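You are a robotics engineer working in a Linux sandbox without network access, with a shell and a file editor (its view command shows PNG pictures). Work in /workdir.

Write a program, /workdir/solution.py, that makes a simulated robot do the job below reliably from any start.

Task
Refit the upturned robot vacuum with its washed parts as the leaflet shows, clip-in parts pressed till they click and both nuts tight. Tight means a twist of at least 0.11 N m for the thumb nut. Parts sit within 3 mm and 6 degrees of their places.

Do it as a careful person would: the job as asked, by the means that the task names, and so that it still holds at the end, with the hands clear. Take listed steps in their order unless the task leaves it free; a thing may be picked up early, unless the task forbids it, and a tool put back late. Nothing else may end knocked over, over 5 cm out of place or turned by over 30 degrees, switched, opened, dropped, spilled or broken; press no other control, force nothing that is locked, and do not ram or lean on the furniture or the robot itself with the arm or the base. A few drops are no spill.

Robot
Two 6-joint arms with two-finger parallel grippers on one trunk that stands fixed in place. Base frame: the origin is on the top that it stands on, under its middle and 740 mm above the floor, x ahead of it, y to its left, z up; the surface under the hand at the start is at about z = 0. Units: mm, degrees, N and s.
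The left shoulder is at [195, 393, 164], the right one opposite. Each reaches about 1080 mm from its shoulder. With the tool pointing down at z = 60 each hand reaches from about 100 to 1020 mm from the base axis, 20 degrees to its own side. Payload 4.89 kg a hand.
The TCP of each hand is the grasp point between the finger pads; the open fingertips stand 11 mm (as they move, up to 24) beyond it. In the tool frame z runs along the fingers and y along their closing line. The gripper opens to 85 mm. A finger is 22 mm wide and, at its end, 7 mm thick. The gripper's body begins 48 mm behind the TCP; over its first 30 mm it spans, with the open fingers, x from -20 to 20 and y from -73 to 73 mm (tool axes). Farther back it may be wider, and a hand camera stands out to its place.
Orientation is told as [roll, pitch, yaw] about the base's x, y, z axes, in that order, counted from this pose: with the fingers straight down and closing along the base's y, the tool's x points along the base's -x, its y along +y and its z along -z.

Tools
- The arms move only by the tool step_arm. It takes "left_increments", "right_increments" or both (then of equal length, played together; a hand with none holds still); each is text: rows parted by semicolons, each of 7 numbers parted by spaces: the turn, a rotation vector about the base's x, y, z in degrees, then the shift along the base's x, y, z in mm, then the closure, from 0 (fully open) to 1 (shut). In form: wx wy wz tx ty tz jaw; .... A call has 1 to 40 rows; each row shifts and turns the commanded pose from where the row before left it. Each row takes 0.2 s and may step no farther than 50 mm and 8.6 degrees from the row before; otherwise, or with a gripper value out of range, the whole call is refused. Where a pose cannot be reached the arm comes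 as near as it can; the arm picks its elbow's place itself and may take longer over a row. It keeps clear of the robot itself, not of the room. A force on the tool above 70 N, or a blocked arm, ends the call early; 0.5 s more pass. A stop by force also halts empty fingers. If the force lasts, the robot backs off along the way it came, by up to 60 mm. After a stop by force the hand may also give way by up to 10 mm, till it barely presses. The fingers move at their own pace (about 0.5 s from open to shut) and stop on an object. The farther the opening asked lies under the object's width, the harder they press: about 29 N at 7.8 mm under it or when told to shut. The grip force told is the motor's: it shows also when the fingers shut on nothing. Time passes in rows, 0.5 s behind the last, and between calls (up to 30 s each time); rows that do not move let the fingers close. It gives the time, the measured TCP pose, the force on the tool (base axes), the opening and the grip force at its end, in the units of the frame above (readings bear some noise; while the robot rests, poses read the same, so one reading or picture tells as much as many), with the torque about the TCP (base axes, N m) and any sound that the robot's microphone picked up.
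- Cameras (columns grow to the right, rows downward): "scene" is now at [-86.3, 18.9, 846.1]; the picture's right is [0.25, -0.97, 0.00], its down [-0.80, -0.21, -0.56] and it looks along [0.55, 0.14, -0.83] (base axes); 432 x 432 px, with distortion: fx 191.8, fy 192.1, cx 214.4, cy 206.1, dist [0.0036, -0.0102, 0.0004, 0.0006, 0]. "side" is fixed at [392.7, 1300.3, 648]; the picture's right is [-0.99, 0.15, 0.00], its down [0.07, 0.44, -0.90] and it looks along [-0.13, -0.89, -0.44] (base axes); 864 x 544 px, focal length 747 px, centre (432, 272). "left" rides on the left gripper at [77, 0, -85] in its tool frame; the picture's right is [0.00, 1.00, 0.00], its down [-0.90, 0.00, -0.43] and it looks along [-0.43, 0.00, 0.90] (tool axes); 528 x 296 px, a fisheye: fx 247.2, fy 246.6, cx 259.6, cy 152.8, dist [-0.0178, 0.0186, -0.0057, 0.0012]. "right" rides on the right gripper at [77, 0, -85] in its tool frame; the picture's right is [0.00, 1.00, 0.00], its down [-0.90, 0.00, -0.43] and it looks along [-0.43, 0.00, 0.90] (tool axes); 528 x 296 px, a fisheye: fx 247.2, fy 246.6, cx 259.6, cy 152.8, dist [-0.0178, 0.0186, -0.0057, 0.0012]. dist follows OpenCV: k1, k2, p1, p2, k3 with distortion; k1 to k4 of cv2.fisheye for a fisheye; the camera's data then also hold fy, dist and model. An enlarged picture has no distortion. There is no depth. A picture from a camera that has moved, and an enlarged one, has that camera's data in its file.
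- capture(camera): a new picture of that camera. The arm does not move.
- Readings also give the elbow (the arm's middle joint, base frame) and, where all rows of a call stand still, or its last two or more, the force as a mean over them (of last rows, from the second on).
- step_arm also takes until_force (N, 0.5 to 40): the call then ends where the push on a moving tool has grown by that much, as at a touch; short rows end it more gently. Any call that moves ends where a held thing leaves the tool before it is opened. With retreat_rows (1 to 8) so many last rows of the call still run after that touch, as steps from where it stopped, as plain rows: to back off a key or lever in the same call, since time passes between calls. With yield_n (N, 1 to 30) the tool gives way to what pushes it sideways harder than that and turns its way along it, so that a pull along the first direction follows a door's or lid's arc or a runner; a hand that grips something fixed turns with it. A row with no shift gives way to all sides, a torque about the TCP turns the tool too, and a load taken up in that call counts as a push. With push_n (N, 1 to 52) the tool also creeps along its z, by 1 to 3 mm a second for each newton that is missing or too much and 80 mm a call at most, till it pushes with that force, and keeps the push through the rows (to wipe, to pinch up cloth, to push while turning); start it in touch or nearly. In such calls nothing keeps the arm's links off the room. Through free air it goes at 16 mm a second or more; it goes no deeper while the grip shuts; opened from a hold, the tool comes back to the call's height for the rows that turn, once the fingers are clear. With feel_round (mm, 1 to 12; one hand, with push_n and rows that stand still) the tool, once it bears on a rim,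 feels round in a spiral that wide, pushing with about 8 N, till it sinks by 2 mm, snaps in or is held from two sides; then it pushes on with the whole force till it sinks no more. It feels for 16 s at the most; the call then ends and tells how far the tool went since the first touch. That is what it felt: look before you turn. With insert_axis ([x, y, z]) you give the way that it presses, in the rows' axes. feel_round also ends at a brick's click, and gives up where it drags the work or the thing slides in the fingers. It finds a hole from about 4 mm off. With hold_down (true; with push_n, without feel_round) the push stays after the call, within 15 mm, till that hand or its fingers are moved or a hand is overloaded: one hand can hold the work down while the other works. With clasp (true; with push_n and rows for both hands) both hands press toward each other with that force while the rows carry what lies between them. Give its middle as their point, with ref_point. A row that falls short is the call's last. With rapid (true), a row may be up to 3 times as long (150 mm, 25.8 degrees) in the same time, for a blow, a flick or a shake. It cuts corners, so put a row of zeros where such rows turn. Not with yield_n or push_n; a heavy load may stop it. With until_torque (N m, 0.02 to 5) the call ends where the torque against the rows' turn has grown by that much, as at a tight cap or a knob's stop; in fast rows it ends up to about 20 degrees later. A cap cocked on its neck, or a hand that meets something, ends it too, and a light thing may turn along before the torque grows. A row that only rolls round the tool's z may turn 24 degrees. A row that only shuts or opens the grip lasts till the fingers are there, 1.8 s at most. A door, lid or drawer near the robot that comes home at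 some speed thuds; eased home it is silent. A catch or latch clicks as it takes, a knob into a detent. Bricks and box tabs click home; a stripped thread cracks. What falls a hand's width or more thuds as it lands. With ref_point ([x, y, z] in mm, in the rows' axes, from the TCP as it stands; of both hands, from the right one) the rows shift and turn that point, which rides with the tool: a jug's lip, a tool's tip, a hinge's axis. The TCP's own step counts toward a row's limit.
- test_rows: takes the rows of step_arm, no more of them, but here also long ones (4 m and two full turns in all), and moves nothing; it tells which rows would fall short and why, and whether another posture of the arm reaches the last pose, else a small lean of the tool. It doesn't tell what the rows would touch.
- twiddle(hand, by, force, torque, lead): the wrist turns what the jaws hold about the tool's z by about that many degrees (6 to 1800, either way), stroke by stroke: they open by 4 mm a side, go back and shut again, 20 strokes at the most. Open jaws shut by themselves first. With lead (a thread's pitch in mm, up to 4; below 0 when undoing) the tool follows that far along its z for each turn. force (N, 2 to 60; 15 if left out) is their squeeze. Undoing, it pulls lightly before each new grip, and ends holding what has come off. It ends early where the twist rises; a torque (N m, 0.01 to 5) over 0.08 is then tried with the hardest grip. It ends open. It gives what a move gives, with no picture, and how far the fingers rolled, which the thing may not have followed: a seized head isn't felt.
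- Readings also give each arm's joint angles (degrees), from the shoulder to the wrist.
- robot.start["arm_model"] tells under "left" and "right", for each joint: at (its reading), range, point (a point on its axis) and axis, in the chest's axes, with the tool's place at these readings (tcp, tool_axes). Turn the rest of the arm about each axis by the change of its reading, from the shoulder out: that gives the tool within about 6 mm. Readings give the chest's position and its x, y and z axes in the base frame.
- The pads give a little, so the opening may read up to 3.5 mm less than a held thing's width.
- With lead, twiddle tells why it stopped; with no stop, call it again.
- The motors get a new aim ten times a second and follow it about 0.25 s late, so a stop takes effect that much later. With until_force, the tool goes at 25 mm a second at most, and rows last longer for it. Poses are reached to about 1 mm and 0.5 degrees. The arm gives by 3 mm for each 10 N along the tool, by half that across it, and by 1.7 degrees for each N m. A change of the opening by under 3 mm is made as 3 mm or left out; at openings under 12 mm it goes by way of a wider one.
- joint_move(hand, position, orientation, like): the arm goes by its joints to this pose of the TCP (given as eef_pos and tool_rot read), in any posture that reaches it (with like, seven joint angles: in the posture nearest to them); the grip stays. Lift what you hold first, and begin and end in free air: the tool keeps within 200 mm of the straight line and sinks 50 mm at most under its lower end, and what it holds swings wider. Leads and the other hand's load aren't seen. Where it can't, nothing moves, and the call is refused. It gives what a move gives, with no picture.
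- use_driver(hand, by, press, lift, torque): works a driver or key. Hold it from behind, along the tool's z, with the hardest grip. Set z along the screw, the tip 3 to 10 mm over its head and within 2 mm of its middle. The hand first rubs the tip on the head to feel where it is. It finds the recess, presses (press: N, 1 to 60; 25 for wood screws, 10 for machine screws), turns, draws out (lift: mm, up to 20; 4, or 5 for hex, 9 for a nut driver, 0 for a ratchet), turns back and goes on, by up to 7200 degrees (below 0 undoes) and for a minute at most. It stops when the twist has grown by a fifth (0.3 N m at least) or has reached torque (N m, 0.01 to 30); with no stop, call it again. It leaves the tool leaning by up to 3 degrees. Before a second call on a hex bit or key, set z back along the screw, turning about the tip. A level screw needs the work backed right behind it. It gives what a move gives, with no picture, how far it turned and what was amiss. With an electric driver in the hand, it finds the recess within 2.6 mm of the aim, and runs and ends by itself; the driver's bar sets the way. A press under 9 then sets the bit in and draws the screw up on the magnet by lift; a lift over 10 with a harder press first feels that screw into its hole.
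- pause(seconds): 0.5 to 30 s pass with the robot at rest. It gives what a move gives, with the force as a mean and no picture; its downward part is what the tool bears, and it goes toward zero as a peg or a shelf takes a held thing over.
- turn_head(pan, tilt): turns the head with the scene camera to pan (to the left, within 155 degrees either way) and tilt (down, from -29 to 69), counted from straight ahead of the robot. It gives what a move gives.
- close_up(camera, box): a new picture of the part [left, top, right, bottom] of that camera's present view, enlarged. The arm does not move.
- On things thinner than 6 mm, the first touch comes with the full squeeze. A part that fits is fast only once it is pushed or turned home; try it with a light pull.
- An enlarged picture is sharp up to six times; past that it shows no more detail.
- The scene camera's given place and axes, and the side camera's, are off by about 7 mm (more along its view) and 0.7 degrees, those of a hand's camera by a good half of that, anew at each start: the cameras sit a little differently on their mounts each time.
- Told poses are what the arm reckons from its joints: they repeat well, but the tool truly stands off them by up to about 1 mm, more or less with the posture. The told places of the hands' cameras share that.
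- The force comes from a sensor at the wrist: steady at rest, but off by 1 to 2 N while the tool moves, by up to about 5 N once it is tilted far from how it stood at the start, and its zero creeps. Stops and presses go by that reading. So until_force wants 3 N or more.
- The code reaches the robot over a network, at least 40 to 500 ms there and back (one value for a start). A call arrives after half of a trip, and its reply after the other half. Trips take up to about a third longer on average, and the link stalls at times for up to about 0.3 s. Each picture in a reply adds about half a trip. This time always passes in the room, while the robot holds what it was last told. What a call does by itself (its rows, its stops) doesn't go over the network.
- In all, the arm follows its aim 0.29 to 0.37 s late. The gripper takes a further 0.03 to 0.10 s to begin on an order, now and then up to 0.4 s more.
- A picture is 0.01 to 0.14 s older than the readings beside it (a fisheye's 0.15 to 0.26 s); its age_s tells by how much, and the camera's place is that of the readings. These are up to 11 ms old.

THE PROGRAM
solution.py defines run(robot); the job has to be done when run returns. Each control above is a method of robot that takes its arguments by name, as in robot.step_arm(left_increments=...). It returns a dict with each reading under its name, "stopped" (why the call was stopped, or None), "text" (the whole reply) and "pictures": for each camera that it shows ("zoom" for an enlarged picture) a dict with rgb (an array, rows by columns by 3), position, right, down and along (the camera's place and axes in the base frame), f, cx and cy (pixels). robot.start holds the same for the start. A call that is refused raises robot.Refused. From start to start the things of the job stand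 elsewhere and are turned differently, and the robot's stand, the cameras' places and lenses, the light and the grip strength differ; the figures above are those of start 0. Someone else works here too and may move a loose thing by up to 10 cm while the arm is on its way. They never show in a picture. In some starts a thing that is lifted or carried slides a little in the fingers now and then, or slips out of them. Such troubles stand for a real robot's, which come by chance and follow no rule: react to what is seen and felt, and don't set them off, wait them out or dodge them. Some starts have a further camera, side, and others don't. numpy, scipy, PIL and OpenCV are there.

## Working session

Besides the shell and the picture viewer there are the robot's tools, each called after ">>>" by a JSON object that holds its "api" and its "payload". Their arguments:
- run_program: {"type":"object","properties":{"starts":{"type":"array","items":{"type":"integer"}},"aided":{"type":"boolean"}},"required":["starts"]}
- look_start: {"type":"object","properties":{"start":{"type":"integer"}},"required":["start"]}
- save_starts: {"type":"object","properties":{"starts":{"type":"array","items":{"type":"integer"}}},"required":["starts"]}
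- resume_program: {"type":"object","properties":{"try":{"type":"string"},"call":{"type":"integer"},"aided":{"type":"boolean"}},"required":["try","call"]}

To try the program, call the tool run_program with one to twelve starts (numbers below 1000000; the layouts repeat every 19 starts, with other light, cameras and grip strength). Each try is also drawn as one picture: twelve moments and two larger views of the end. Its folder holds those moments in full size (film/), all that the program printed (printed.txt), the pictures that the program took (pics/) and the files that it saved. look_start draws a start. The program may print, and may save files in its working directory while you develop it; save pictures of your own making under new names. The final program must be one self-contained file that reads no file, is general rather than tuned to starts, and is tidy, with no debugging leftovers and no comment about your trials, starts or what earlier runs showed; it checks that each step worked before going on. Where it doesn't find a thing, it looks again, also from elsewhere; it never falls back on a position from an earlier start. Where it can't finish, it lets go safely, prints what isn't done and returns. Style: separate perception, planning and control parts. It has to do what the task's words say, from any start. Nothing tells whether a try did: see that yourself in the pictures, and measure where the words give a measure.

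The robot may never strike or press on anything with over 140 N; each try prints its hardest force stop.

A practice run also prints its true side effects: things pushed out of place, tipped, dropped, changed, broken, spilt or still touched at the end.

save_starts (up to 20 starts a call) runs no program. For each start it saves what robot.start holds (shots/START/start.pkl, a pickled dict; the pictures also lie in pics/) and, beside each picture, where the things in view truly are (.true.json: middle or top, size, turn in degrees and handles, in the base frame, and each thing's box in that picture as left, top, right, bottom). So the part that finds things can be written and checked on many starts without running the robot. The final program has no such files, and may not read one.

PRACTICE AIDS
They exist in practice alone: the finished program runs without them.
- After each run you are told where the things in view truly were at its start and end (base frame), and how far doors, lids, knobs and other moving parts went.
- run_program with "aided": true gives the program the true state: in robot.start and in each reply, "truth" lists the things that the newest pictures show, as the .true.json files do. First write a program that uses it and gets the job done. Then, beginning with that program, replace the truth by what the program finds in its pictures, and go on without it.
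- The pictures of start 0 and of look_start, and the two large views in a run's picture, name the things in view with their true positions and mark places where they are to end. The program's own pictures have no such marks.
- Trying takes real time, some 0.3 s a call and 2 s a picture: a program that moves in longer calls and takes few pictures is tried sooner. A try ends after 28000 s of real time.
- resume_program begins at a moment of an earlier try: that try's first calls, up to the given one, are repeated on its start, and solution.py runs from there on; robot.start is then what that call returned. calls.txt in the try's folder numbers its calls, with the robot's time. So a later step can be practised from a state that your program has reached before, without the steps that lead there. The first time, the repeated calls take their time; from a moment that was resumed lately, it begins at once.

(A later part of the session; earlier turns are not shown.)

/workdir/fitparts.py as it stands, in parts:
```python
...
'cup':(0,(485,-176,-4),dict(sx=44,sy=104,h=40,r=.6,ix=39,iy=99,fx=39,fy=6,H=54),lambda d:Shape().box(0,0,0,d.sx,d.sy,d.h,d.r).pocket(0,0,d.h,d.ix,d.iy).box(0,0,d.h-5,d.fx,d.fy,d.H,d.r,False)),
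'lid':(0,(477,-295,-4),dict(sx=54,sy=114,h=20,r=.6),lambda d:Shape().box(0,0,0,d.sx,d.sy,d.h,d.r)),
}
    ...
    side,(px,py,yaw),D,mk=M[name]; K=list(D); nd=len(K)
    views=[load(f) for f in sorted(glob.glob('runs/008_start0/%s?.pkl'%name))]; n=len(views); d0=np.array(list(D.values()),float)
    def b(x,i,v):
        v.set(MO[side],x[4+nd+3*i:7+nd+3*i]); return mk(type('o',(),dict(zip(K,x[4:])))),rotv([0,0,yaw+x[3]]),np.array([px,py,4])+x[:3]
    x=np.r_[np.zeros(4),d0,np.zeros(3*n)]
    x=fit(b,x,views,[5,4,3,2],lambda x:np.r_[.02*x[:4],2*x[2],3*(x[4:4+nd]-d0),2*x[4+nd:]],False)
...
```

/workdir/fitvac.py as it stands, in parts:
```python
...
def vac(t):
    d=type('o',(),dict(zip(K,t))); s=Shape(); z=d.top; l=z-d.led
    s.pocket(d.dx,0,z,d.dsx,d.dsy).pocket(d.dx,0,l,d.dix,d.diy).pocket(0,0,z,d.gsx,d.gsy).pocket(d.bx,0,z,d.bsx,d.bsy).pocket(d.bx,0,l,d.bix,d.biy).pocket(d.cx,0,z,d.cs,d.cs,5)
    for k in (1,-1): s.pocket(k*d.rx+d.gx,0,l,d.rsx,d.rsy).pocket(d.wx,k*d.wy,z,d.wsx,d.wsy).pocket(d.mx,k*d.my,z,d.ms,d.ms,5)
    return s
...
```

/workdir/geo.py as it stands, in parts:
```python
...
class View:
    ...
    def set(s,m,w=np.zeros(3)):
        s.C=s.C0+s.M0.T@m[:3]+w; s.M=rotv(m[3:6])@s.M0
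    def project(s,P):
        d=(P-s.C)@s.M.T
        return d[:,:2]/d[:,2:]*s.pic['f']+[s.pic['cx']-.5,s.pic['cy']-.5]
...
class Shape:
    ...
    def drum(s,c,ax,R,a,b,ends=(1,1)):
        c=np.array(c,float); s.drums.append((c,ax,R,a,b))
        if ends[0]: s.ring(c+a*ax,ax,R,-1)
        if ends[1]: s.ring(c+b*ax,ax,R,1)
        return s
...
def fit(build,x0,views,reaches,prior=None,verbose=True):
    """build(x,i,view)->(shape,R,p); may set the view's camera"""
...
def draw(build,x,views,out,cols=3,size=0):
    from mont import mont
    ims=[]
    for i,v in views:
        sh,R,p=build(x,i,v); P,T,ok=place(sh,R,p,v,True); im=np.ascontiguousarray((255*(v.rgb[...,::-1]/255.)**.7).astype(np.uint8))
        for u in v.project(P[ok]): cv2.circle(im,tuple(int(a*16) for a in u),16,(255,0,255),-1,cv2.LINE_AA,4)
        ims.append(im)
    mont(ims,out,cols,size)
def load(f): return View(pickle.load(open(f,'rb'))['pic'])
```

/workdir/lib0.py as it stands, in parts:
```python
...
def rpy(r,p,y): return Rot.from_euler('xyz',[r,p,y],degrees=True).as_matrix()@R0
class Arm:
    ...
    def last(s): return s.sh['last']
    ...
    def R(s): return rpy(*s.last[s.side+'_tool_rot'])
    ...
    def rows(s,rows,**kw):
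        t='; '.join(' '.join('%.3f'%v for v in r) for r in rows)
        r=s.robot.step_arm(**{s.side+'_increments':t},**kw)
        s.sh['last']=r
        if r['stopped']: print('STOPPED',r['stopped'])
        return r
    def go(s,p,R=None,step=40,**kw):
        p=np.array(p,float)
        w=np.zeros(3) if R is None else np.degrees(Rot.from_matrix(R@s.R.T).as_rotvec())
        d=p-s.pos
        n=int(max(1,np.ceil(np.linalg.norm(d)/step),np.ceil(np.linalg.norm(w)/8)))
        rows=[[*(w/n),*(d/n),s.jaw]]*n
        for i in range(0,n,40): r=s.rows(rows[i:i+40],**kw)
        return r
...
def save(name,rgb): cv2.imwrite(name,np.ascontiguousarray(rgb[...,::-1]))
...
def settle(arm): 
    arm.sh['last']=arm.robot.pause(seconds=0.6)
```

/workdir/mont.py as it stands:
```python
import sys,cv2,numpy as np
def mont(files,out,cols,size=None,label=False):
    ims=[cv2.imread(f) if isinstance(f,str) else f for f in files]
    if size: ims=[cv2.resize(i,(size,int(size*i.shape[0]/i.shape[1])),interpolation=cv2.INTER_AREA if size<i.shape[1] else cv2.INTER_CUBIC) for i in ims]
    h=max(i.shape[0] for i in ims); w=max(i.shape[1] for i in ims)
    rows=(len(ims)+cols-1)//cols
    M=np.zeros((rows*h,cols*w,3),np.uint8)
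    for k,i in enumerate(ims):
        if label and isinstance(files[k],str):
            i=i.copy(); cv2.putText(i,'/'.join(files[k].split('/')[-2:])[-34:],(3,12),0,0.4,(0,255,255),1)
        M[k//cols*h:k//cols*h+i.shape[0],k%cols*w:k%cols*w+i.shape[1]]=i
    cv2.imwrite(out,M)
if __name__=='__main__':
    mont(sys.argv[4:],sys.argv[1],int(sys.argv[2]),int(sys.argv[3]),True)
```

View /tmp/a.png

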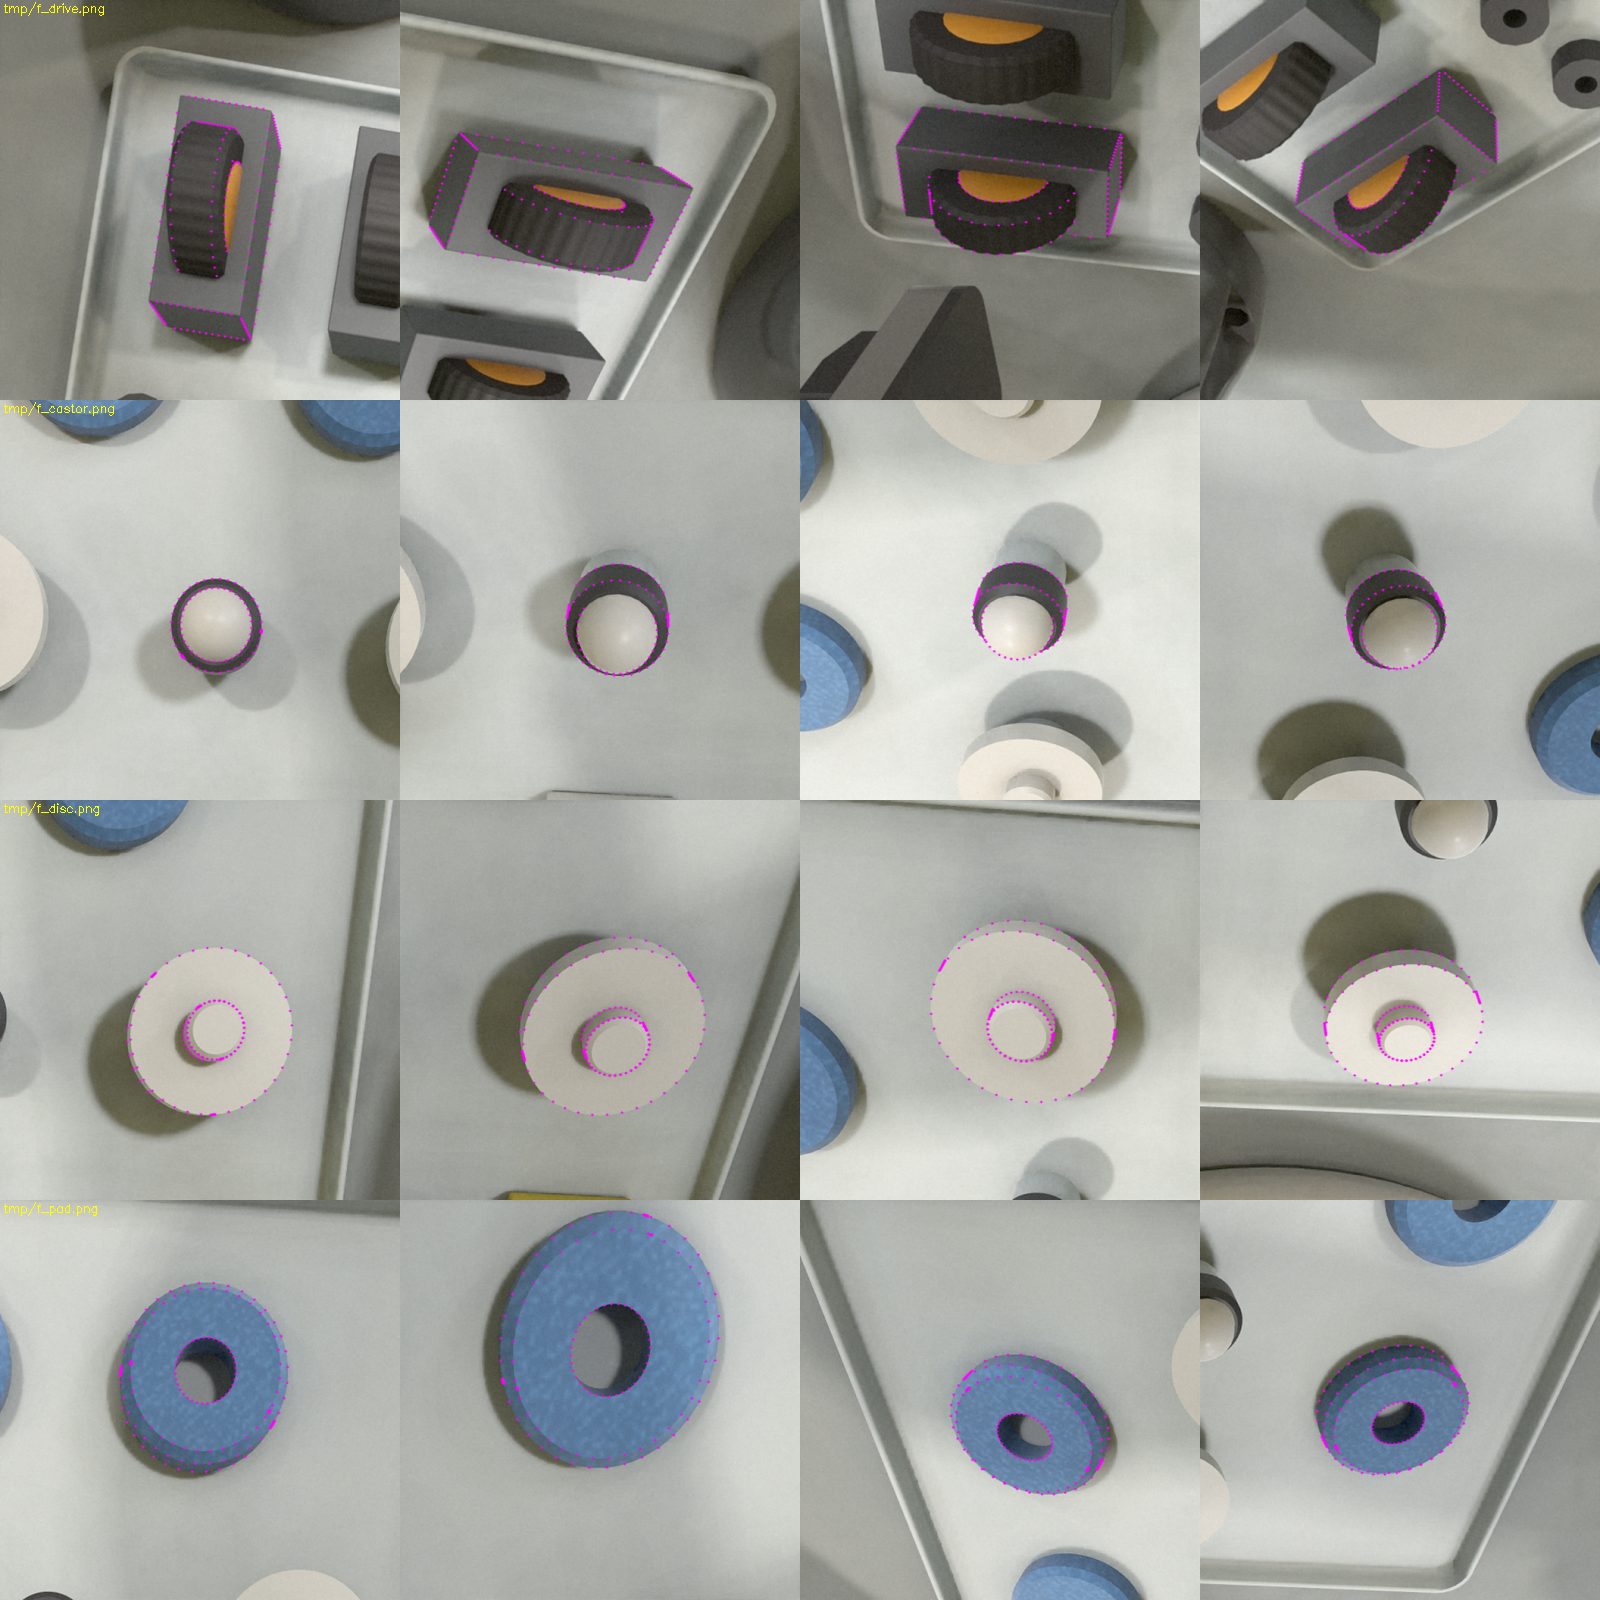

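```bash
cd /workdir; sed -i "s/views=\[load(f) for f in sorted(glob.glob('runs\/008_start0\/%s?.pkl'%name))\]/views=[load(f) for f in sorted(glob.glob('runs\/008_start0\/%s?.pkl'%name)) if 'lid2' not in f]/" fitparts.py; python3 fitparts.py lid
cat > fitstud.py <<'E'
from fitvac import *
MO=pickle.load(open('mount0.pkl','rb'))
D2=dict(top=66,led=4,dx=-94,dsx=55.5,dsy=115.5,dix=45.4,diy=105.4,gx=0,gsx=93.5,gsy=153.5,rx=21,rsx=30.2,rsy=129.4,bx=78,bsx=49.5,bsy=85.5,bix=37.4,biy=71.4,wx=0,wy=112,wsx=77.5,wsy=35.5,mx=-79,my=97,ms=11.05,cx=127,cs=11.05)
V=vac(tuple(D2.values()))
import copy
vs=[load('runs/008_start0/vr%02d.pkl'%i) for i in (12,13,11,1,3)]+[load('runs/005_start0/v_%s.pkl'%k) for k in ('stud','ro','dw','bp','db')]
ms=[]
for v in vs:
    def b(x,i,v):
        v.set(MO[0]+np.r_[0,0,0,x[3:]],x[:3]); return V,np.eye(3),np.array([360,100,0])
    x=fit(b,np.zeros(6),[v],[3,2,1,1],lambda x:x*[.3,.3,.3,2,2,2],False); b(x,0,v)
def b(x,i,v):
    s=Shape()
    for k in (1,-1): s.drum([x[0],k*x[1],0],Z,x[2],66,x[3]).drum([x[0],k*x[1],0],Z,x[4],x[3],x[5],(0,1))
    return s,np.eye(3),np.array([360,100,0])
use=[vs[i] for i in (0,1,2,3,4,5,6)]
x=fit(b,[91,91,4,80,4,90],use,[4,3,2,1.5,1,1],None,False); print(x)
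draw(b,x,[(0,vs[5]),(0,vs[0]),(0,vs[6])],'/tmp/b.png')
# floor depths: far-wall foot
for name,v,xw,y,z0 in (('batt',vs[8],78+18.7,0,28),('roll',vs[6],21+15.1,0,50),('roll2',vs[6],-21+15.1,0,50),('drive',vs[7],38.75,112,42),('dust',vs[9],-94+22.7,0,28)):
    zs=np.arange(15,61,.25); P=np.array([[360+xw,100+y,z] for z in zs]); uv=v.project(P).astype(np.float32)
    pr=cv2.remap(v.img,uv[:,0][None],uv[:,1][None],1)[0].mean(1); g=np.gradient(pr); k=np.argsort(-abs(g))[:6]; print(name,zs[k],g[k])
E
python3 fitstud.py; python3 mont.py /tmp/a.png 1 0 /tmp/f_lid.png /tmp/b.png
```

```text
[89.05 88.98  3.98 81.19  2.84 91.39]
batt [20.25 20.   20.5  19.75 20.75 17.  ] [-41.26 -33.82 -31.27 -16.86 -13.57  10.88]
roll [16.25 16.   16.5  15.5  15.75 16.75] [-17.15 -16.91 -16.36 -15.88 -15.87 -11.08]
roll2 [49.   49.25 48.75 49.5  49.75 50.  ] [5.78 4.87 4.56 3.87 3.5  2.44]
drive [26.5  26.25 26.75 26.   27.   25.75] [-15.75 -15.15 -14.62 -12.76 -12.16  -9.32]
dust [24.   24.25 24.5  24.75 25.25 25.5 ] [3.63 3.63 3.62 3.5  3.4  3.4 ]Traceback (most recent call last):
  File "/workdir/fitparts.py", line 37, in <module>
    x=fit(b,x,views,[2,1.5,1.5,1,.7,.7],lambda x:np.r_[.02*x[:4],.3*x[2],.05*(x[4:4+nd]-d0),.5*x[4+nd:]],False)
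  File "/workdir/geo.py", line 102, in fit
    q,n,st=search(v,uv[ok],tan[ok],max(2,reach*sc)); data.append((ok,q,n,np.clip((st-.01)/.04,0,1)/sc))
           ~~~~~~^^^^^^^^^^^^^^^^^^^^^^^^^^^^^^^^^^
  File "/workdir/geo.py", line 86, in search
    prof=prof+cv2.remap(view.img,g[...,0],g[...,1],cv2.INTER_LINEAR,borderMode=cv2.BORDER_REPLICATE)/5
              ~~~~~~~~~^^^^^^^^^^^^^^^^^^^^^^^^^^^^^^^^^^^^^^^^^^^^^^^^^^^^^^^^^^^^^^^^^^^^^^^^^^^^^
cv2.error: OpenCV(4.12.0) /io/opencv/modules/imgproc/src/imgwarp.cpp:1703: error: (-215:Assertion failed) !_map1.empty() in function 'remap'

[ WARN:0@0.006] global loadsave.cpp:275 findDecoder imread_('/tmp/f_lid.png'): can't open/read file: check file path/integrity
Traceback (most recent call last):
  File "/workdir/mont.py", line 14, in <module>
    mont(sys.argv[4:],sys.argv[1],int(sys.argv[2]),int(sys.argv[3]),True)
    ~~~~^^^^^^^^^^^^^^^^^^^^^^^^^^^^^^^^^^^^^^^^^^^^^^^^^^^^^^^^^^^^^^^^^
  File "/workdir/mont.py", line 5, in mont
    h=max(i.shape[0] for i in ims); w=max(i.shape[1] for i in ims)
  File "/workdir/mont.py", line 5, in <genexpr>
    h=max(i.shape[0] for i in ims); w=max(i.shape[1] for i in ims)
          ^^^^^^^
AttributeError: 'NoneType' object has no attribute 'shape'
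```

View /tmp/a.png

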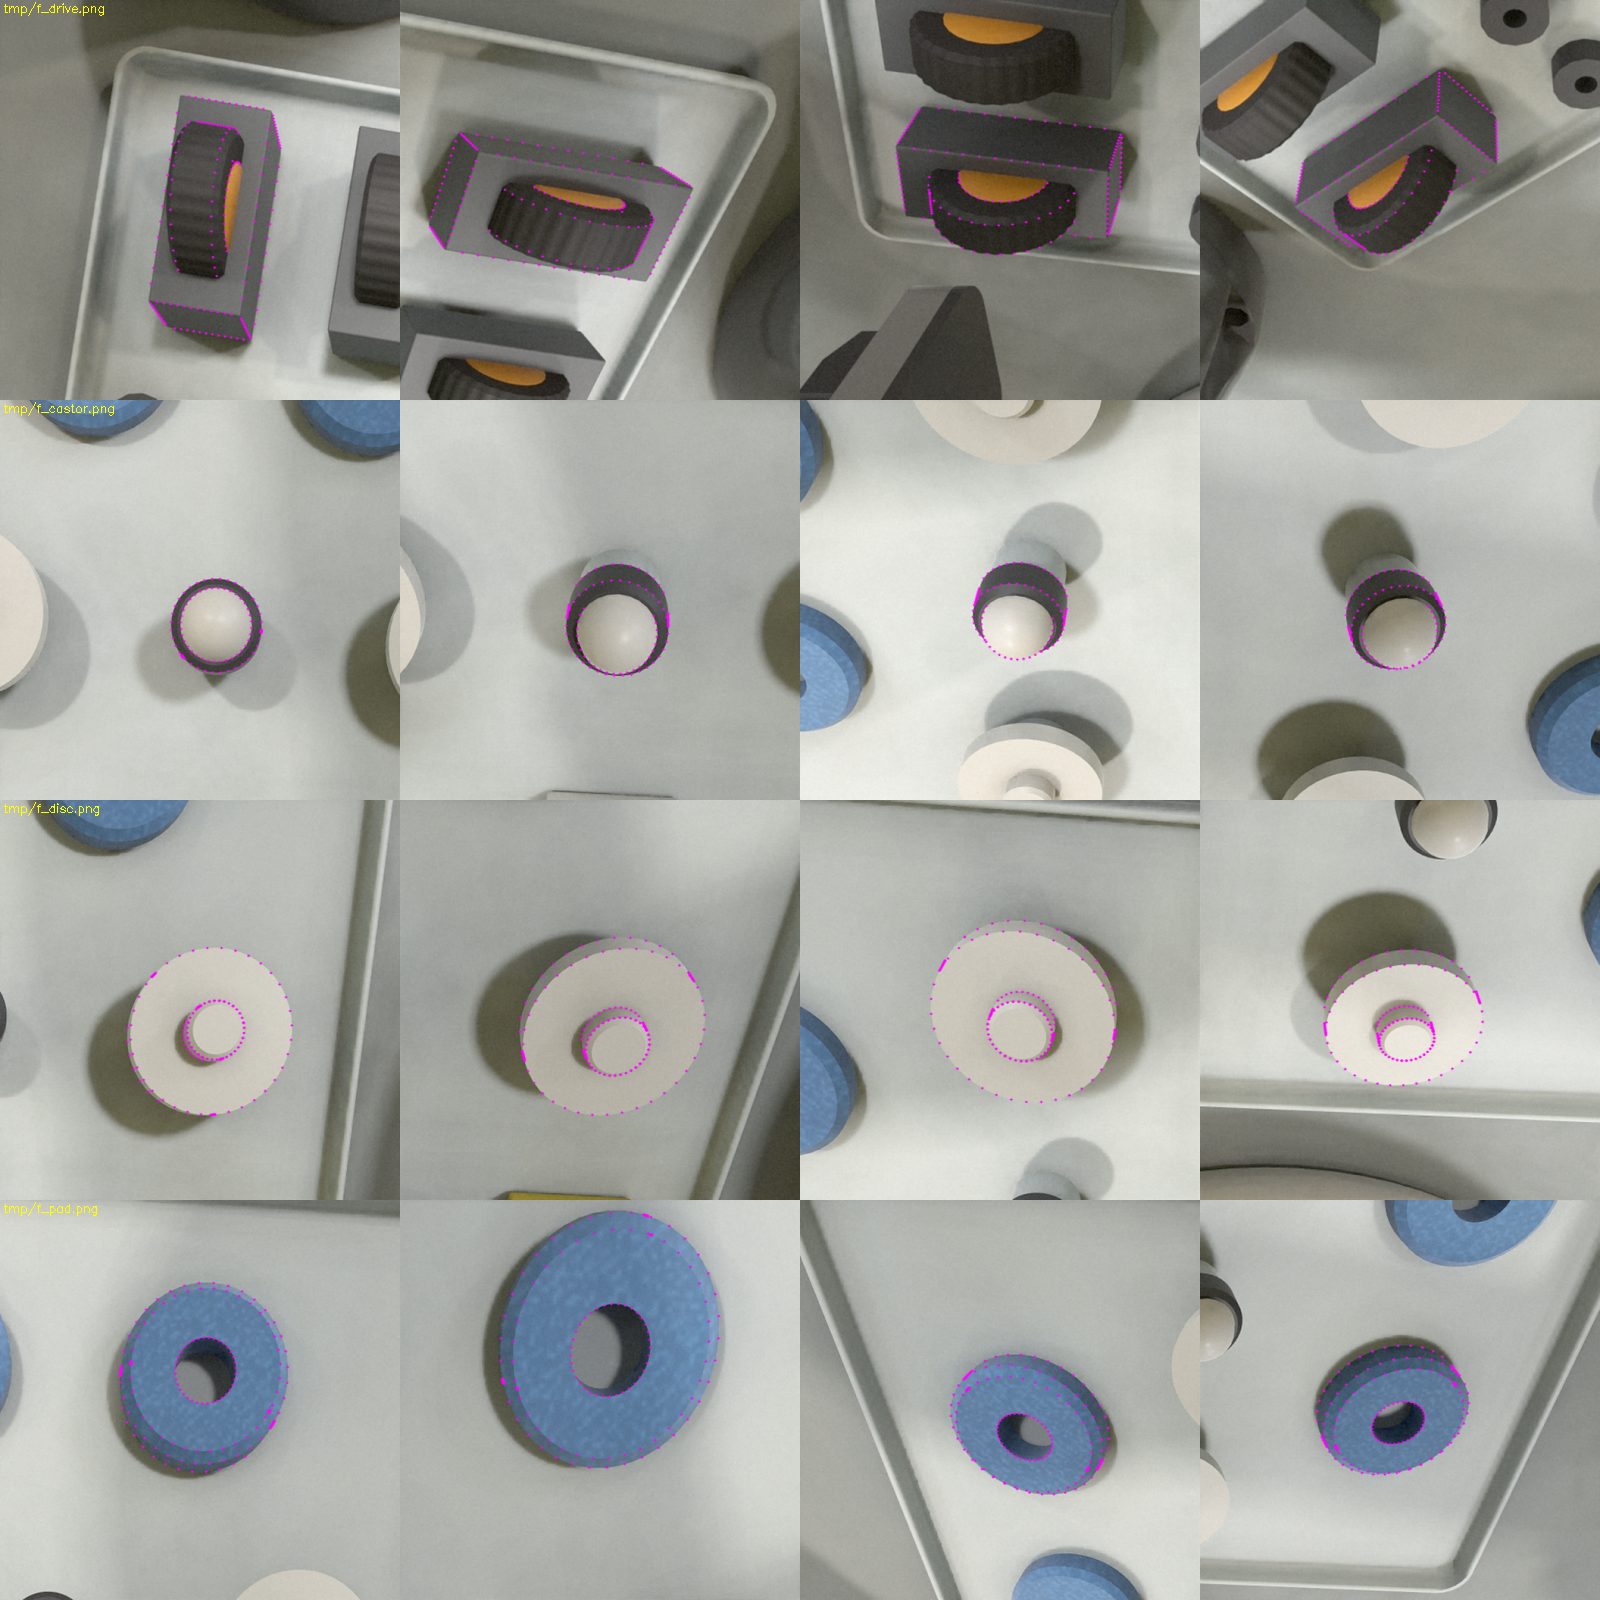

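```bash
cd /workdir; sed -i "s/ if 'lid2' not in f//; s/^    x=np.r_\[np.zeros(4),d0,np.zeros(3\*n)\]/&; draw(b,x,list(enumerate(views)),'\/tmp\/a.png',4,350)/" fitparts.py; python3 fitparts.py lid 2>&1 | tail -1
```

```text
(no output)
```

View /tmp/a.png

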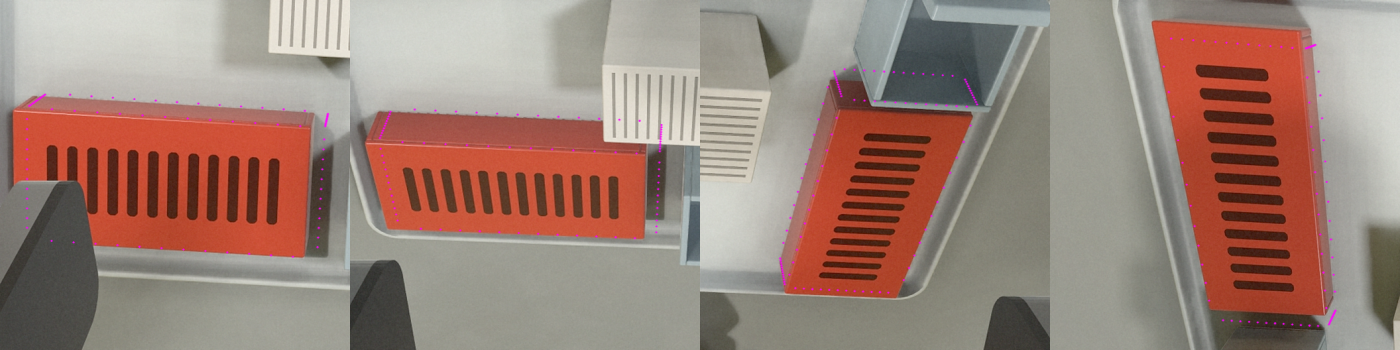

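```bash
cd /workdir; sed -i "s/(477,-295,-4),dict(sx=54,sy=114,h=20/(478,-300.5,-3.6),dict(sx=54,sy=114,h=22/" fitparts.py; python3 fitparts.py lid 2>&1 | tail -1
cat > ex7.py <<'E'
def run(robot):
    np.set_printoptions(precision=2,suppress=True,linewidth=160)
    sh={'last':robot.start}
    L=Arm(robot,'left',sh); Rr=Arm(robot,'right',sh)
    def show(t): print(t,Rr.pos,Rr.last['right_tool_rot'],Rr.force,Rr.width,Rr.last['right_grip_force'],Rr.last['time'])
    Rr.go([400,0,200],rpy(0,0,0)); show('go')
    for i in range(2): settle(Rr); show('pause')
    for i in range(2): Rr.rows([[0]*7]); show('zero')
    for i in range(4): Rr.rows([[0,0,0,.2,0,0,0]]); show('+.2x')
    for i in range(3): Rr.rows([[0,0,.1,0,0,0,0]]); show('+.1yaw')
    for i in range(3): Rr.rows([[0,0,0,0,0,-10,0]]*3); show('-30z')
    for i in range(3): Rr.go([360,60,120],rpy(0,0,0)); show('go')
    for i in range(3): Rr.go([300,100,110],rpy(0,0,90)); show('go')
    Rr.rows([[0,0,0,0,0,0,0]]*3); show('zeros')
    Rr.go([200,0,100],rpy(0,0,0)); Rr.go([150,-20,50],rpy(0,0,0))
    for w in (85,70,55,40,25,10,0):
        Rr.jaw=1-w/85; Rr.rows([[0]*6+[Rr.jaw]]); Rr.go([150,-20,32]); show('w%d'%w)
        r=Rr.rows([[0,0,0,0,0,-1,Rr.jaw]]*30,until_force=3); show('touch')
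        settle(Rr); show(' rest')
        if w==0:
            print(r['text'][:300])
            Rr.rows([[0,0,0,0,0,0,Rr.jaw]]); show(' zero')
            Rr.rows([[0,0,0,0,0,-2,Rr.jaw]]); show(' -2')
            Rr.rows([[0,0,0,0,0,-2,Rr.jaw]]); show(' -2')
            Rr.rows([[0,0,0,0,0,0,Rr.jaw]]); show(' zero')
            r=Rr.rows([[0,0,0,0,0,0,Rr.jaw]]*5,push_n=30); show(' push'); print(r['text'])
            settle(Rr); show(' rest')
        Rr.go([150,-20,50])
        z=robot.close_up(camera='right',box=[150,140,370,295])['pictures']['zoom']; save('fing%d.png'%w,z['rgb']); pickle.dump({'pic':z,'pos':Rr.pos,'R':Rr.R,'w':Rr.width},open('fing%d.pkl'%w,'wb'))
E
cat lib0.py ex7.py > solution.py
```

```text
(no output)
```

>>> {"api": "run_program", "payload": {"starts": [0]}}

```text
start 0: the program ran to its end; ended at 98 s after 72 calls; force stops 0; side effects: none; picture: runs/009_start0/film.png
truly, at the start (base frame, mm): robot vacuum middle [360.0, 100.0, 46.0], turned -90.0 degrees; battery pack middle [282.0, 527.0, 28.0], turned -99.0 degrees; orange roller middle [392.0, 474.0, 18.0], turned -99.0 degrees; green roller middle [337.0, 483.0, 18.0], turned -99.0 degrees; side brush middle [468.0, 335.0, 11.0], turned -99.0 degrees; side brush middle [384.0, 348.0, 11.0], turned -99.0 degrees; dust cup middle [485.0, -176.0, 31.0], turned -94.0 degrees; foam filter middle [407.0, -146.0, 29.0], turned -94.0 degrees; pleated filter middle [401.0, -231.0, 29.0], turned -94.0 degrees; mop pad middle [227.0, -175.0, 10.0], turned -94.0 degrees; mop pad middle [222.0, -265.0, 10.0], turned -94.0 degrees; battery cover middle [224.0, 531.0, 12.0], turned -99.0 degrees; drive module middle [234.0, 438.0, 30.0], turned -99.0 degrees;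 drive module middle [224.0, 373.0, 30.0], turned -99.0 degrees; castor middle [311.0, -226.0, 24.0], turned -94.0 degrees; roller guard middle [474.0, 461.0, 11.0], turned -99.0 degrees
truly, at the end (base frame, mm): robot vacuum middle [360.0, 100.0, 46.0], turned -90.0 degrees; battery pack middle [282.0, 527.0, 28.0], turned -99.0 degrees; orange roller middle [392.0, 474.0, 18.0], turned -99.0 degrees; green roller middle [337.0, 483.0, 18.0], turned -99.0 degrees; side brush middle [468.0, 335.0, 11.0], turned -99.0 degrees; side brush middle [384.0, 348.0, 11.0], turned -99.0 degrees; dust cup middle [485.0, -176.0, 31.0], turned -94.0 degrees; foam filter middle [407.0, -146.0, 29.0], turned -94.0 degrees; pleated filter middle [401.0, -231.0, 29.0], turned -94.0 degrees; mop pad middle [227.0, -175.0, 10.0], turned -94.0 degrees; mop pad middle [222.0, -265.0, 10.0], turned -94.0 degrees; battery cover middle [224.0, 531.0, 12.0], turned -99.0 degrees; drive module middle [234.0, 438.0, 30.0], turned -99.0 degrees; drive module middle [224.0, 373.0, 30.0], turned -99.0 degrees; castor middle [311.0, -226.0, 24.0], turned -94.0 degrees; roller guard middle [474.0, 461.0, 11.0], turned -99.0 degrees
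.8] [-0.2, 0.3, 0.1] [-0.7  0.2  1. ] 25.2 0.0 72.8
 rest [150.2 -20.2  23.8] [-0.2, 0.3, 0.1] [-0.7  0.1  1. ] 25.2 0.2 74.1
w10 [149.2 -20.   32.1] [-0.2, 0.3, 0.1] [0.1 0.  0.8] 10.1 0.1 77.6
STOPPED stopped in row 11 (right hand): the force on the tool changed by as much as was asked; the commanded pose now lies on the row's line, as far along as the tool got
touch [150.  -19.8  24.3] [-0.2, 0.3, 0.1] [0.1 0.1 1. ] 10.1 0.2 80.4
 rest [150.  -19.8  24.3] [-0.2, 0.3, 0.1] [0.5 0.1 1.4] 10.1 0.1 81.7
w0 [149.9 -19.7  32.4] [-0.2, 0.3, 0.1] [ 0.1 -0.2  0.1] 0.0 21.6 85.2
STOPPED stopped in row 11 (right hand): the force on the tool changed by as much as was asked; the commanded pose now lies on the row's line, as far along as the tool got
touch [150.  -19.7  24.1] [-0.2, 0.3, 0.1] [-0.6  0.2  1.2] 0.0 21.8 88.0
 rest [150.  -19.7  24.1] [-0.2, 0.3, 0.1] [-0.6 -0.1  0.9] 0.0 21.9 89.3
time: 88.0
left_eef_pos: [292.7, 894.3, 340.5]
left_tool_rot: [0.0, -0.1, 0.0]
left_wrist_force: [0.2, 0.1, -0.1]
left_wrist_torque: [-0.01, 0.03, -0.01]
left_grip_width: 85.3
left_grip_force: 0.2
left_joint angles: [-78.6, 2.6, 0.0, 88.3, 90.9, 89.9, -78.6]
left_elbow: [71.1, 437.0, 589.0]
right_ee
 zero [150.  -19.7  24.1] [-0.2, 0.3, 0.1] [-0.3 -0.1  0.7] 0.0 21.9 90.3
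 -2 [149.9 -19.7  24.1] [-0.2, 0.2, 0.1] [-1.5 -1.2  6.4] 0.0 21.5 91.3
 -2 [149.9 -19.7  24. ] [-0.2, 0.1, 0.1] [-2.6 -3.  12.4] 0.0 21.8 92.3
 zero [149.9 -19.7  24. ] [-0.2, 0.1, 0.1] [-2.4 -2.8 12.3] 0.0 21.9 93.3
 push [149.9 -19.7  24. ] [-0.2, 0.1, 0.1] [-5.  -6.8 29.9] 0.0 22.0 95.2
time: 95.2
left_eef_pos: [292.6, 894.3, 340.5]
left_tool_rot: [0.0, -0.1, 0.0]
left_wrist_force: [-0.1, 0.2, 0.0]
left_mean force: [-0.02, 0.13, 0.05]
left_wrist_torque: [-0.03, -0.01, -0.01]
left_grip_width: 85.3
left_grip_force: 0.0
left_joint angles: [-78.6, 2.6, 0.0, 88.3, 90.9, 89.9, -78.6]
left_elbow: [71.1, 437.0, 589.0]
right_eef_pos: [149.9, -19.7, 24.0]
right_tool_rot: [-0.2, 0.1, 0.1]
right_wrist_force: [-5.0, -6.8, 29.9]
right_mean force: [-4.68, -6.48, 27.61]
right_wrist_torque: [-0.18, -0.07, -0.03]
right_grip_width: 0.0
right_grip_force: 22.0
right_joint angles: [58.3, 8.1, 0.0, 136.2, 144.1, 90.0, 58.2]
right_elbow: [86.1, -365.0, 585.0]
right joints allow a turn about the tool's z of: [110.0, -230.0]
chest position: [0.1, 0.1, 164.0]
chest axes: [[1.0, 0.0, 0.0001], [0.0, 1.0, 0.0], [-0.0001, 0.0, 1.0]]
head pan, tilt: [14.4, 55.6]
 rest [149.9 -19.7  24. ] [-0.2, 0.1, 0.1] [-5.  -6.7 29.9] 0.0 22.1 96.4
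```

```bash
cd /workdir; cat runs/009_start0/printed.txt | cut -c1-220 | head -52; cd runs/009_start0; python3 ../../mont.py /tmp/a.png 3 440 fing85.png fing40.png fing0.png
```

```text
go [399.6  -0.5 199.9] [-0.1, -0.1, 0.0] [ 0.4 -0.2  0.3] 85.3 0.1 2.0
pause [400.   -0.6 200.1] [0.0, 0.0, 0.0] [0.5 0.  0.4] 85.3 0.0 3.2
pause [400.   -0.6 200.1] [0.0, 0.0, 0.0] [ 0.4 -0.4  0. ] 85.3 0.0 4.5
zero [400.   -0.6 200.1] [0.0, 0.0, 0.0] [0.6 0.  0.2] 85.3 0.0 5.5
zero [400.   -0.6 200.1] [0.0, 0.0, 0.0] [0.6 0.1 0.2] 85.3 0.0 6.5
+.2x [400.   -0.6 200.1] [0.0, 0.0, 0.0] [0.5 0.  0.1] 85.3 0.0 7.5
+.2x [400.   -0.6 200.1] [0.0, 0.0, 0.0] [0.6 0.  0.2] 85.3 0.1 8.6
+.2x [400.   -0.6 200.1] [0.0, 0.0, 0.0] [ 0.4 -0.2 -0.1] 85.3 0.1 9.6
+.2x [400.8  -0.3 200.1] [0.0, 0.0, 0.0] [ 0.2 -0.6  0.3] 85.3 0.1 10.6
+.1yaw [400.7  -0.3 200. ] [0.0, 0.0, 0.0] [ 0.2 -0.4  0.4] 85.3 0.0 11.6
+.1yaw [400.8  -0.4 200. ] [0.0, 0.0, 0.0] [ 0.5 -0.5  0.6] 85.3 0.1 12.6
+.1yaw [400.7  -0.3 200. ] [0.0, 0.0, 0.0] [ 0.5 -0.5  0.5] 85.3 0.2 13.7
-30z [400.3  -0.3 169.7] [0.0, 0.0, 0.0] [ 0.1 -0.4  1. ] 85.3 0.0 15.1
-30z [400.3  -0.2 140.1] [0.0, 0.0, 0.0] [-0.9  1.   0.2] 85.3 0.0 16.5
-30z [400.4  -0.2 110. ] [0.0, 0.0, 0.0] [-0.9  0.2  0.6] 85.3 0.1 17.9
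go [359.5  60.1 119.7] [-0.1, 0.0, 0.5] [ 0.9 -0.8 -0.5] 85.3 0.2 19.1
go [360.6  60.2 119.9] [0.0, 0.0, 0.0] [ 0.4 -0.4  0.1] 85.3 0.1 20.1
go [359.6  60.1 120.6] [0.0, 0.0, 0.0] [-0.6  0.4  0.5] 85.3 0.1 21.1
go [300.4  99.9 109.1] [0.0, 0.2, 90.0] [ 0.6 -0.3  0.4] 85.3 0.1 24.4
go [299.2  99.5 110.2] [0.1, -0.3, 89.9] [ 1.2 -0.3 -0.4] 85.3 0.0 25.4
go [300.2  99.6 110. ] [0.0, 0.2, 89.9] [ 0.6 -0.4  0.4] 85.3 0.1 26.4
zeros [300.2  99.6 110. ] [0.0, 0.2, 89.9] [ 0.8 -0.5  0.4] 85.3 0.1 27.8
w85 [150.4 -19.8  32.2] [-0.2, 0.3, 0.1] [ 0.6 -0.1  0.3] 85.3 0.1 34.3
STOPPED stopped in row 24 (right hand): the force on the tool changed by as much as was asked; the commanded pose now lies on the row's line, as far along as the tool got
touch [150.6 -19.4  11. ] [-0.1, 0.2, 0.1] [ 0.1 -0.6  0.9] 85.3 0.1 39.8
 rest [150.6 -19.4  11.1] [-0.1, 0.2, 0.1] [ 0.1 -0.5  0.7] 85.3 0.3 41.1
w70 [150.  -20.7  32.5] [-0.2, 0.3, 0.1] [0.7 0.3 0.4] 69.8 0.1 44.6
STOPPED stopped in row 19 (right hand): the force on the tool changed by as much as was asked; the commanded pose now lies on the row's line, as far along as the tool got
touch [150.  -20.3  16.5] [-0.1, 0.2, 0.1] [-0.4 -0.6  0.8] 69.8 0.2 49.1
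 rest [150.  -20.2  16.5] [-0.1, 0.2, 0.1] [-0.7 -0.5  0.7] 69.8 0.2 50.4
w55 [151.  -20.   31.6] [-0.2, 0.3, 0.1] [ 0.3 -0.1  0. ] 55.1 0.1 53.9
STOPPED stopped in row 14 (right hand): the force on the tool changed by as much as was asked; the commanded pose now lies on the row's line, as far along as the tool got
touch [150.8 -19.8  20.1] [-0.1, 0.2, 0.1] [0.2 0.  1.2] 55.1 0.0 57.4
 rest [150.8 -19.7  20.1] [-0.1, 0.2, 0.1] [ 0.3 -0.3  1. ] 55.1 0.1 58.7
w40 [149.9 -20.   31.9] [-0.2, 0.3, 0.1] [-0.3 -0.7  0.9] 40.0 0.1 62.2
STOPPED stopped in row 12 (right hand): the force on the tool changed by as much as was asked; the commanded pose now lies on the row's line, as far along as the tool got
touch [149.8 -19.7  22.7] [-0.1, 0.3, 0.1] [ 0.  -0.1  0.7] 40.0 0.0 65.2
 rest [149.8 -19.7  22.8] [-0.2, 0.3, 0.1] [ 0.1 -0.1  0.9] 40.0 0.1 66.5
w25 [150.3 -20.4  32.2] [-0.2, 0.3, 0.1] [ 0.  -0.5 -0.1] 25.2 0.1 70.0
STOPPED stopped in row 11 (right hand): the force on the tool changed by as much as was asked; the commanded pose now lies on the row's line, as far along as the tool got
touch [150.2 -20.3  23.8] [-0.2, 0.3, 0.1] [-0.7  0.2  1. ] 25.2 0.0 72.8
 rest [150.2 -20.2  23.8] [-0.2, 0.3, 0.1] [-0.7  0.1  1. ] 25.2 0.2 74.1
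w10 [149.2 -20.   32.1] [-0.2, 0.3, 0.1] [0.1 0.  0.8] 10.1 0.1 77.6
STOPPED stopped in row 11 (right hand): the force on the tool changed by as much as was asked; the commanded pose now lies on the row's line, as far along as the tool got
touch [150.  -19.8  24.3] [-0.2, 0.3, 0.1] [0.1 0.1 1. ] 10.1 0.2 80.4
 rest [150.  -19.8  24.3] [-0.2, 0.3, 0.1] [0.5 0.1 1.4] 10.1 0.1 81.7
w0 [149.9 -19.7  32.4] [-0.2, 0.3, 0.1] [ 0.1 -0.2  0.1] 0.0 21.6 85.2
STOPPED stopped in row 11 (right hand): the force on the tool changed by as much as was asked; the commanded pose now lies on the row's line, as far along as the tool got
touch [150.  -19.7  24.1] [-0.2, 0.3, 0.1] [-0.6  0.2  1.2] 0.0 21.8 88.0
 rest [150.  -19.7  24.1] [-0.2, 0.3, 0.1] [-0.6 -0.1  0.9] 0.0 21.9 89.3
time: 88.0
left_eef_pos: [292.7, 894.3, 340.5]
```

View /tmp/a.png

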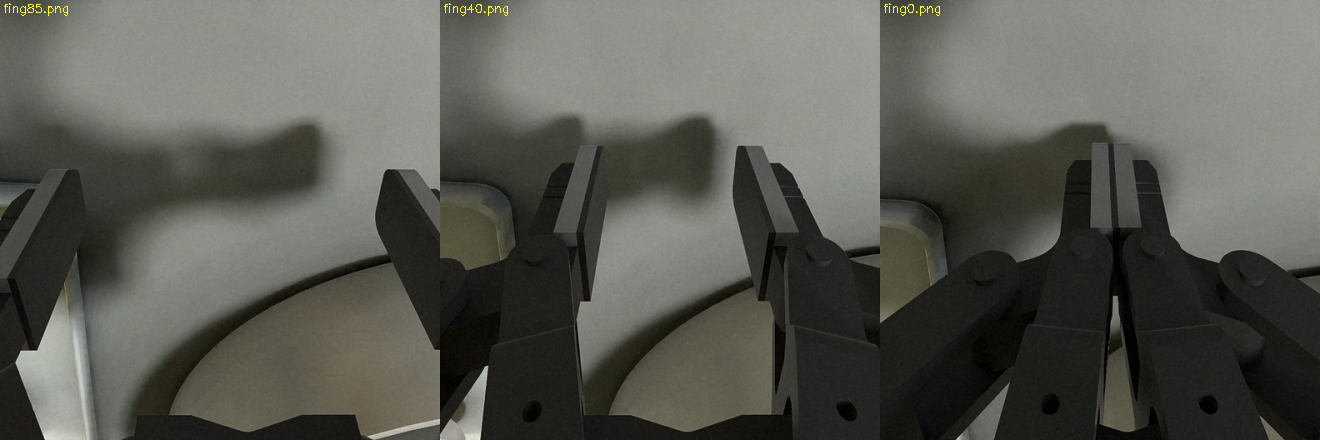

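```bash
cd /workdir; python3 fitparts.py lid 2>&1 | tail -3; cat > ex8.py <<'E'
def run(robot):
    np.set_printoptions(precision=2,suppress=True,linewidth=160)
    sh={'last':robot.start}
    A=Arm(robot,'right',sh)
    st={'p':A.pos,'R':A.R}
    def err(): return np.r_[A.pos-st['p'],np.degrees(Rot.from_matrix(A.R@st['R'].T).as_rotvec())]
    def mv(d,w=(0,0,0),n=1,tail=0,tag='',**kw):
        d=np.array(d,float); w=np.array(w,float)
        A.rows([[*(w/n),*(d/n),0]]*n+[[0]*7]*tail,**kw); st['p']=st['p']+d; st['R']=Rot.from_rotvec(np.radians(w)).as_matrix()@st['R']
        e=err(); settle(A); print(tag,d,w,n,tail,'err',err(),'unsettled',abs(e-err()).max().round(2))
    mv(np.array([400,50,200])-st['p'],n=8)
    for i in range(3): mv([0,0,-5]); 
    for i in range(3): mv([0,0,5],n=5)
    for i in range(3): mv([0,0,-2])
    for i in range(3): mv([3,0,0])
    for i in range(3): mv([0,3,0])
    for i in range(5): mv([0,.3,0])
    for i in range(4): mv([0,0,0],[0,0,.2])
    for i in range(4): mv([0,0,-3],[0,0,.2])
    for i in range(4): mv([.3,0,-3])
    for i in range(4): mv([0,.3,-3])
    for i in range(2): mv([0,0,-10],n=10,until_force=5,tag='uf')
    for i in range(2): mv([0,0,10],n=1,tail=3)
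    mv([-50,50,0],[0,0,60],n=8)
    for i in range(3): mv([0,0,-10],n=2)
    mv([50,-50,30],[0,0,-90],n=12,tail=3)
    for i in range(3): mv([0,0,-10],n=2)
E
cat lib0.py ex8.py > solution.py
```

```text
              ~~~~~~~~~^^^^^^^^^^^^^^^^^^^^^^^^^^^^^^^^^^^^^^^^^^^^^^^^^^^^^^^^^^^^^^^^^^^^^^^^^^^^^
cv2.error: OpenCV(4.12.0) /io/opencv/modules/imgproc/src/imgwarp.cpp:1703: error: (-215:Assertion failed) !_map1.empty() in function 'remap'
```

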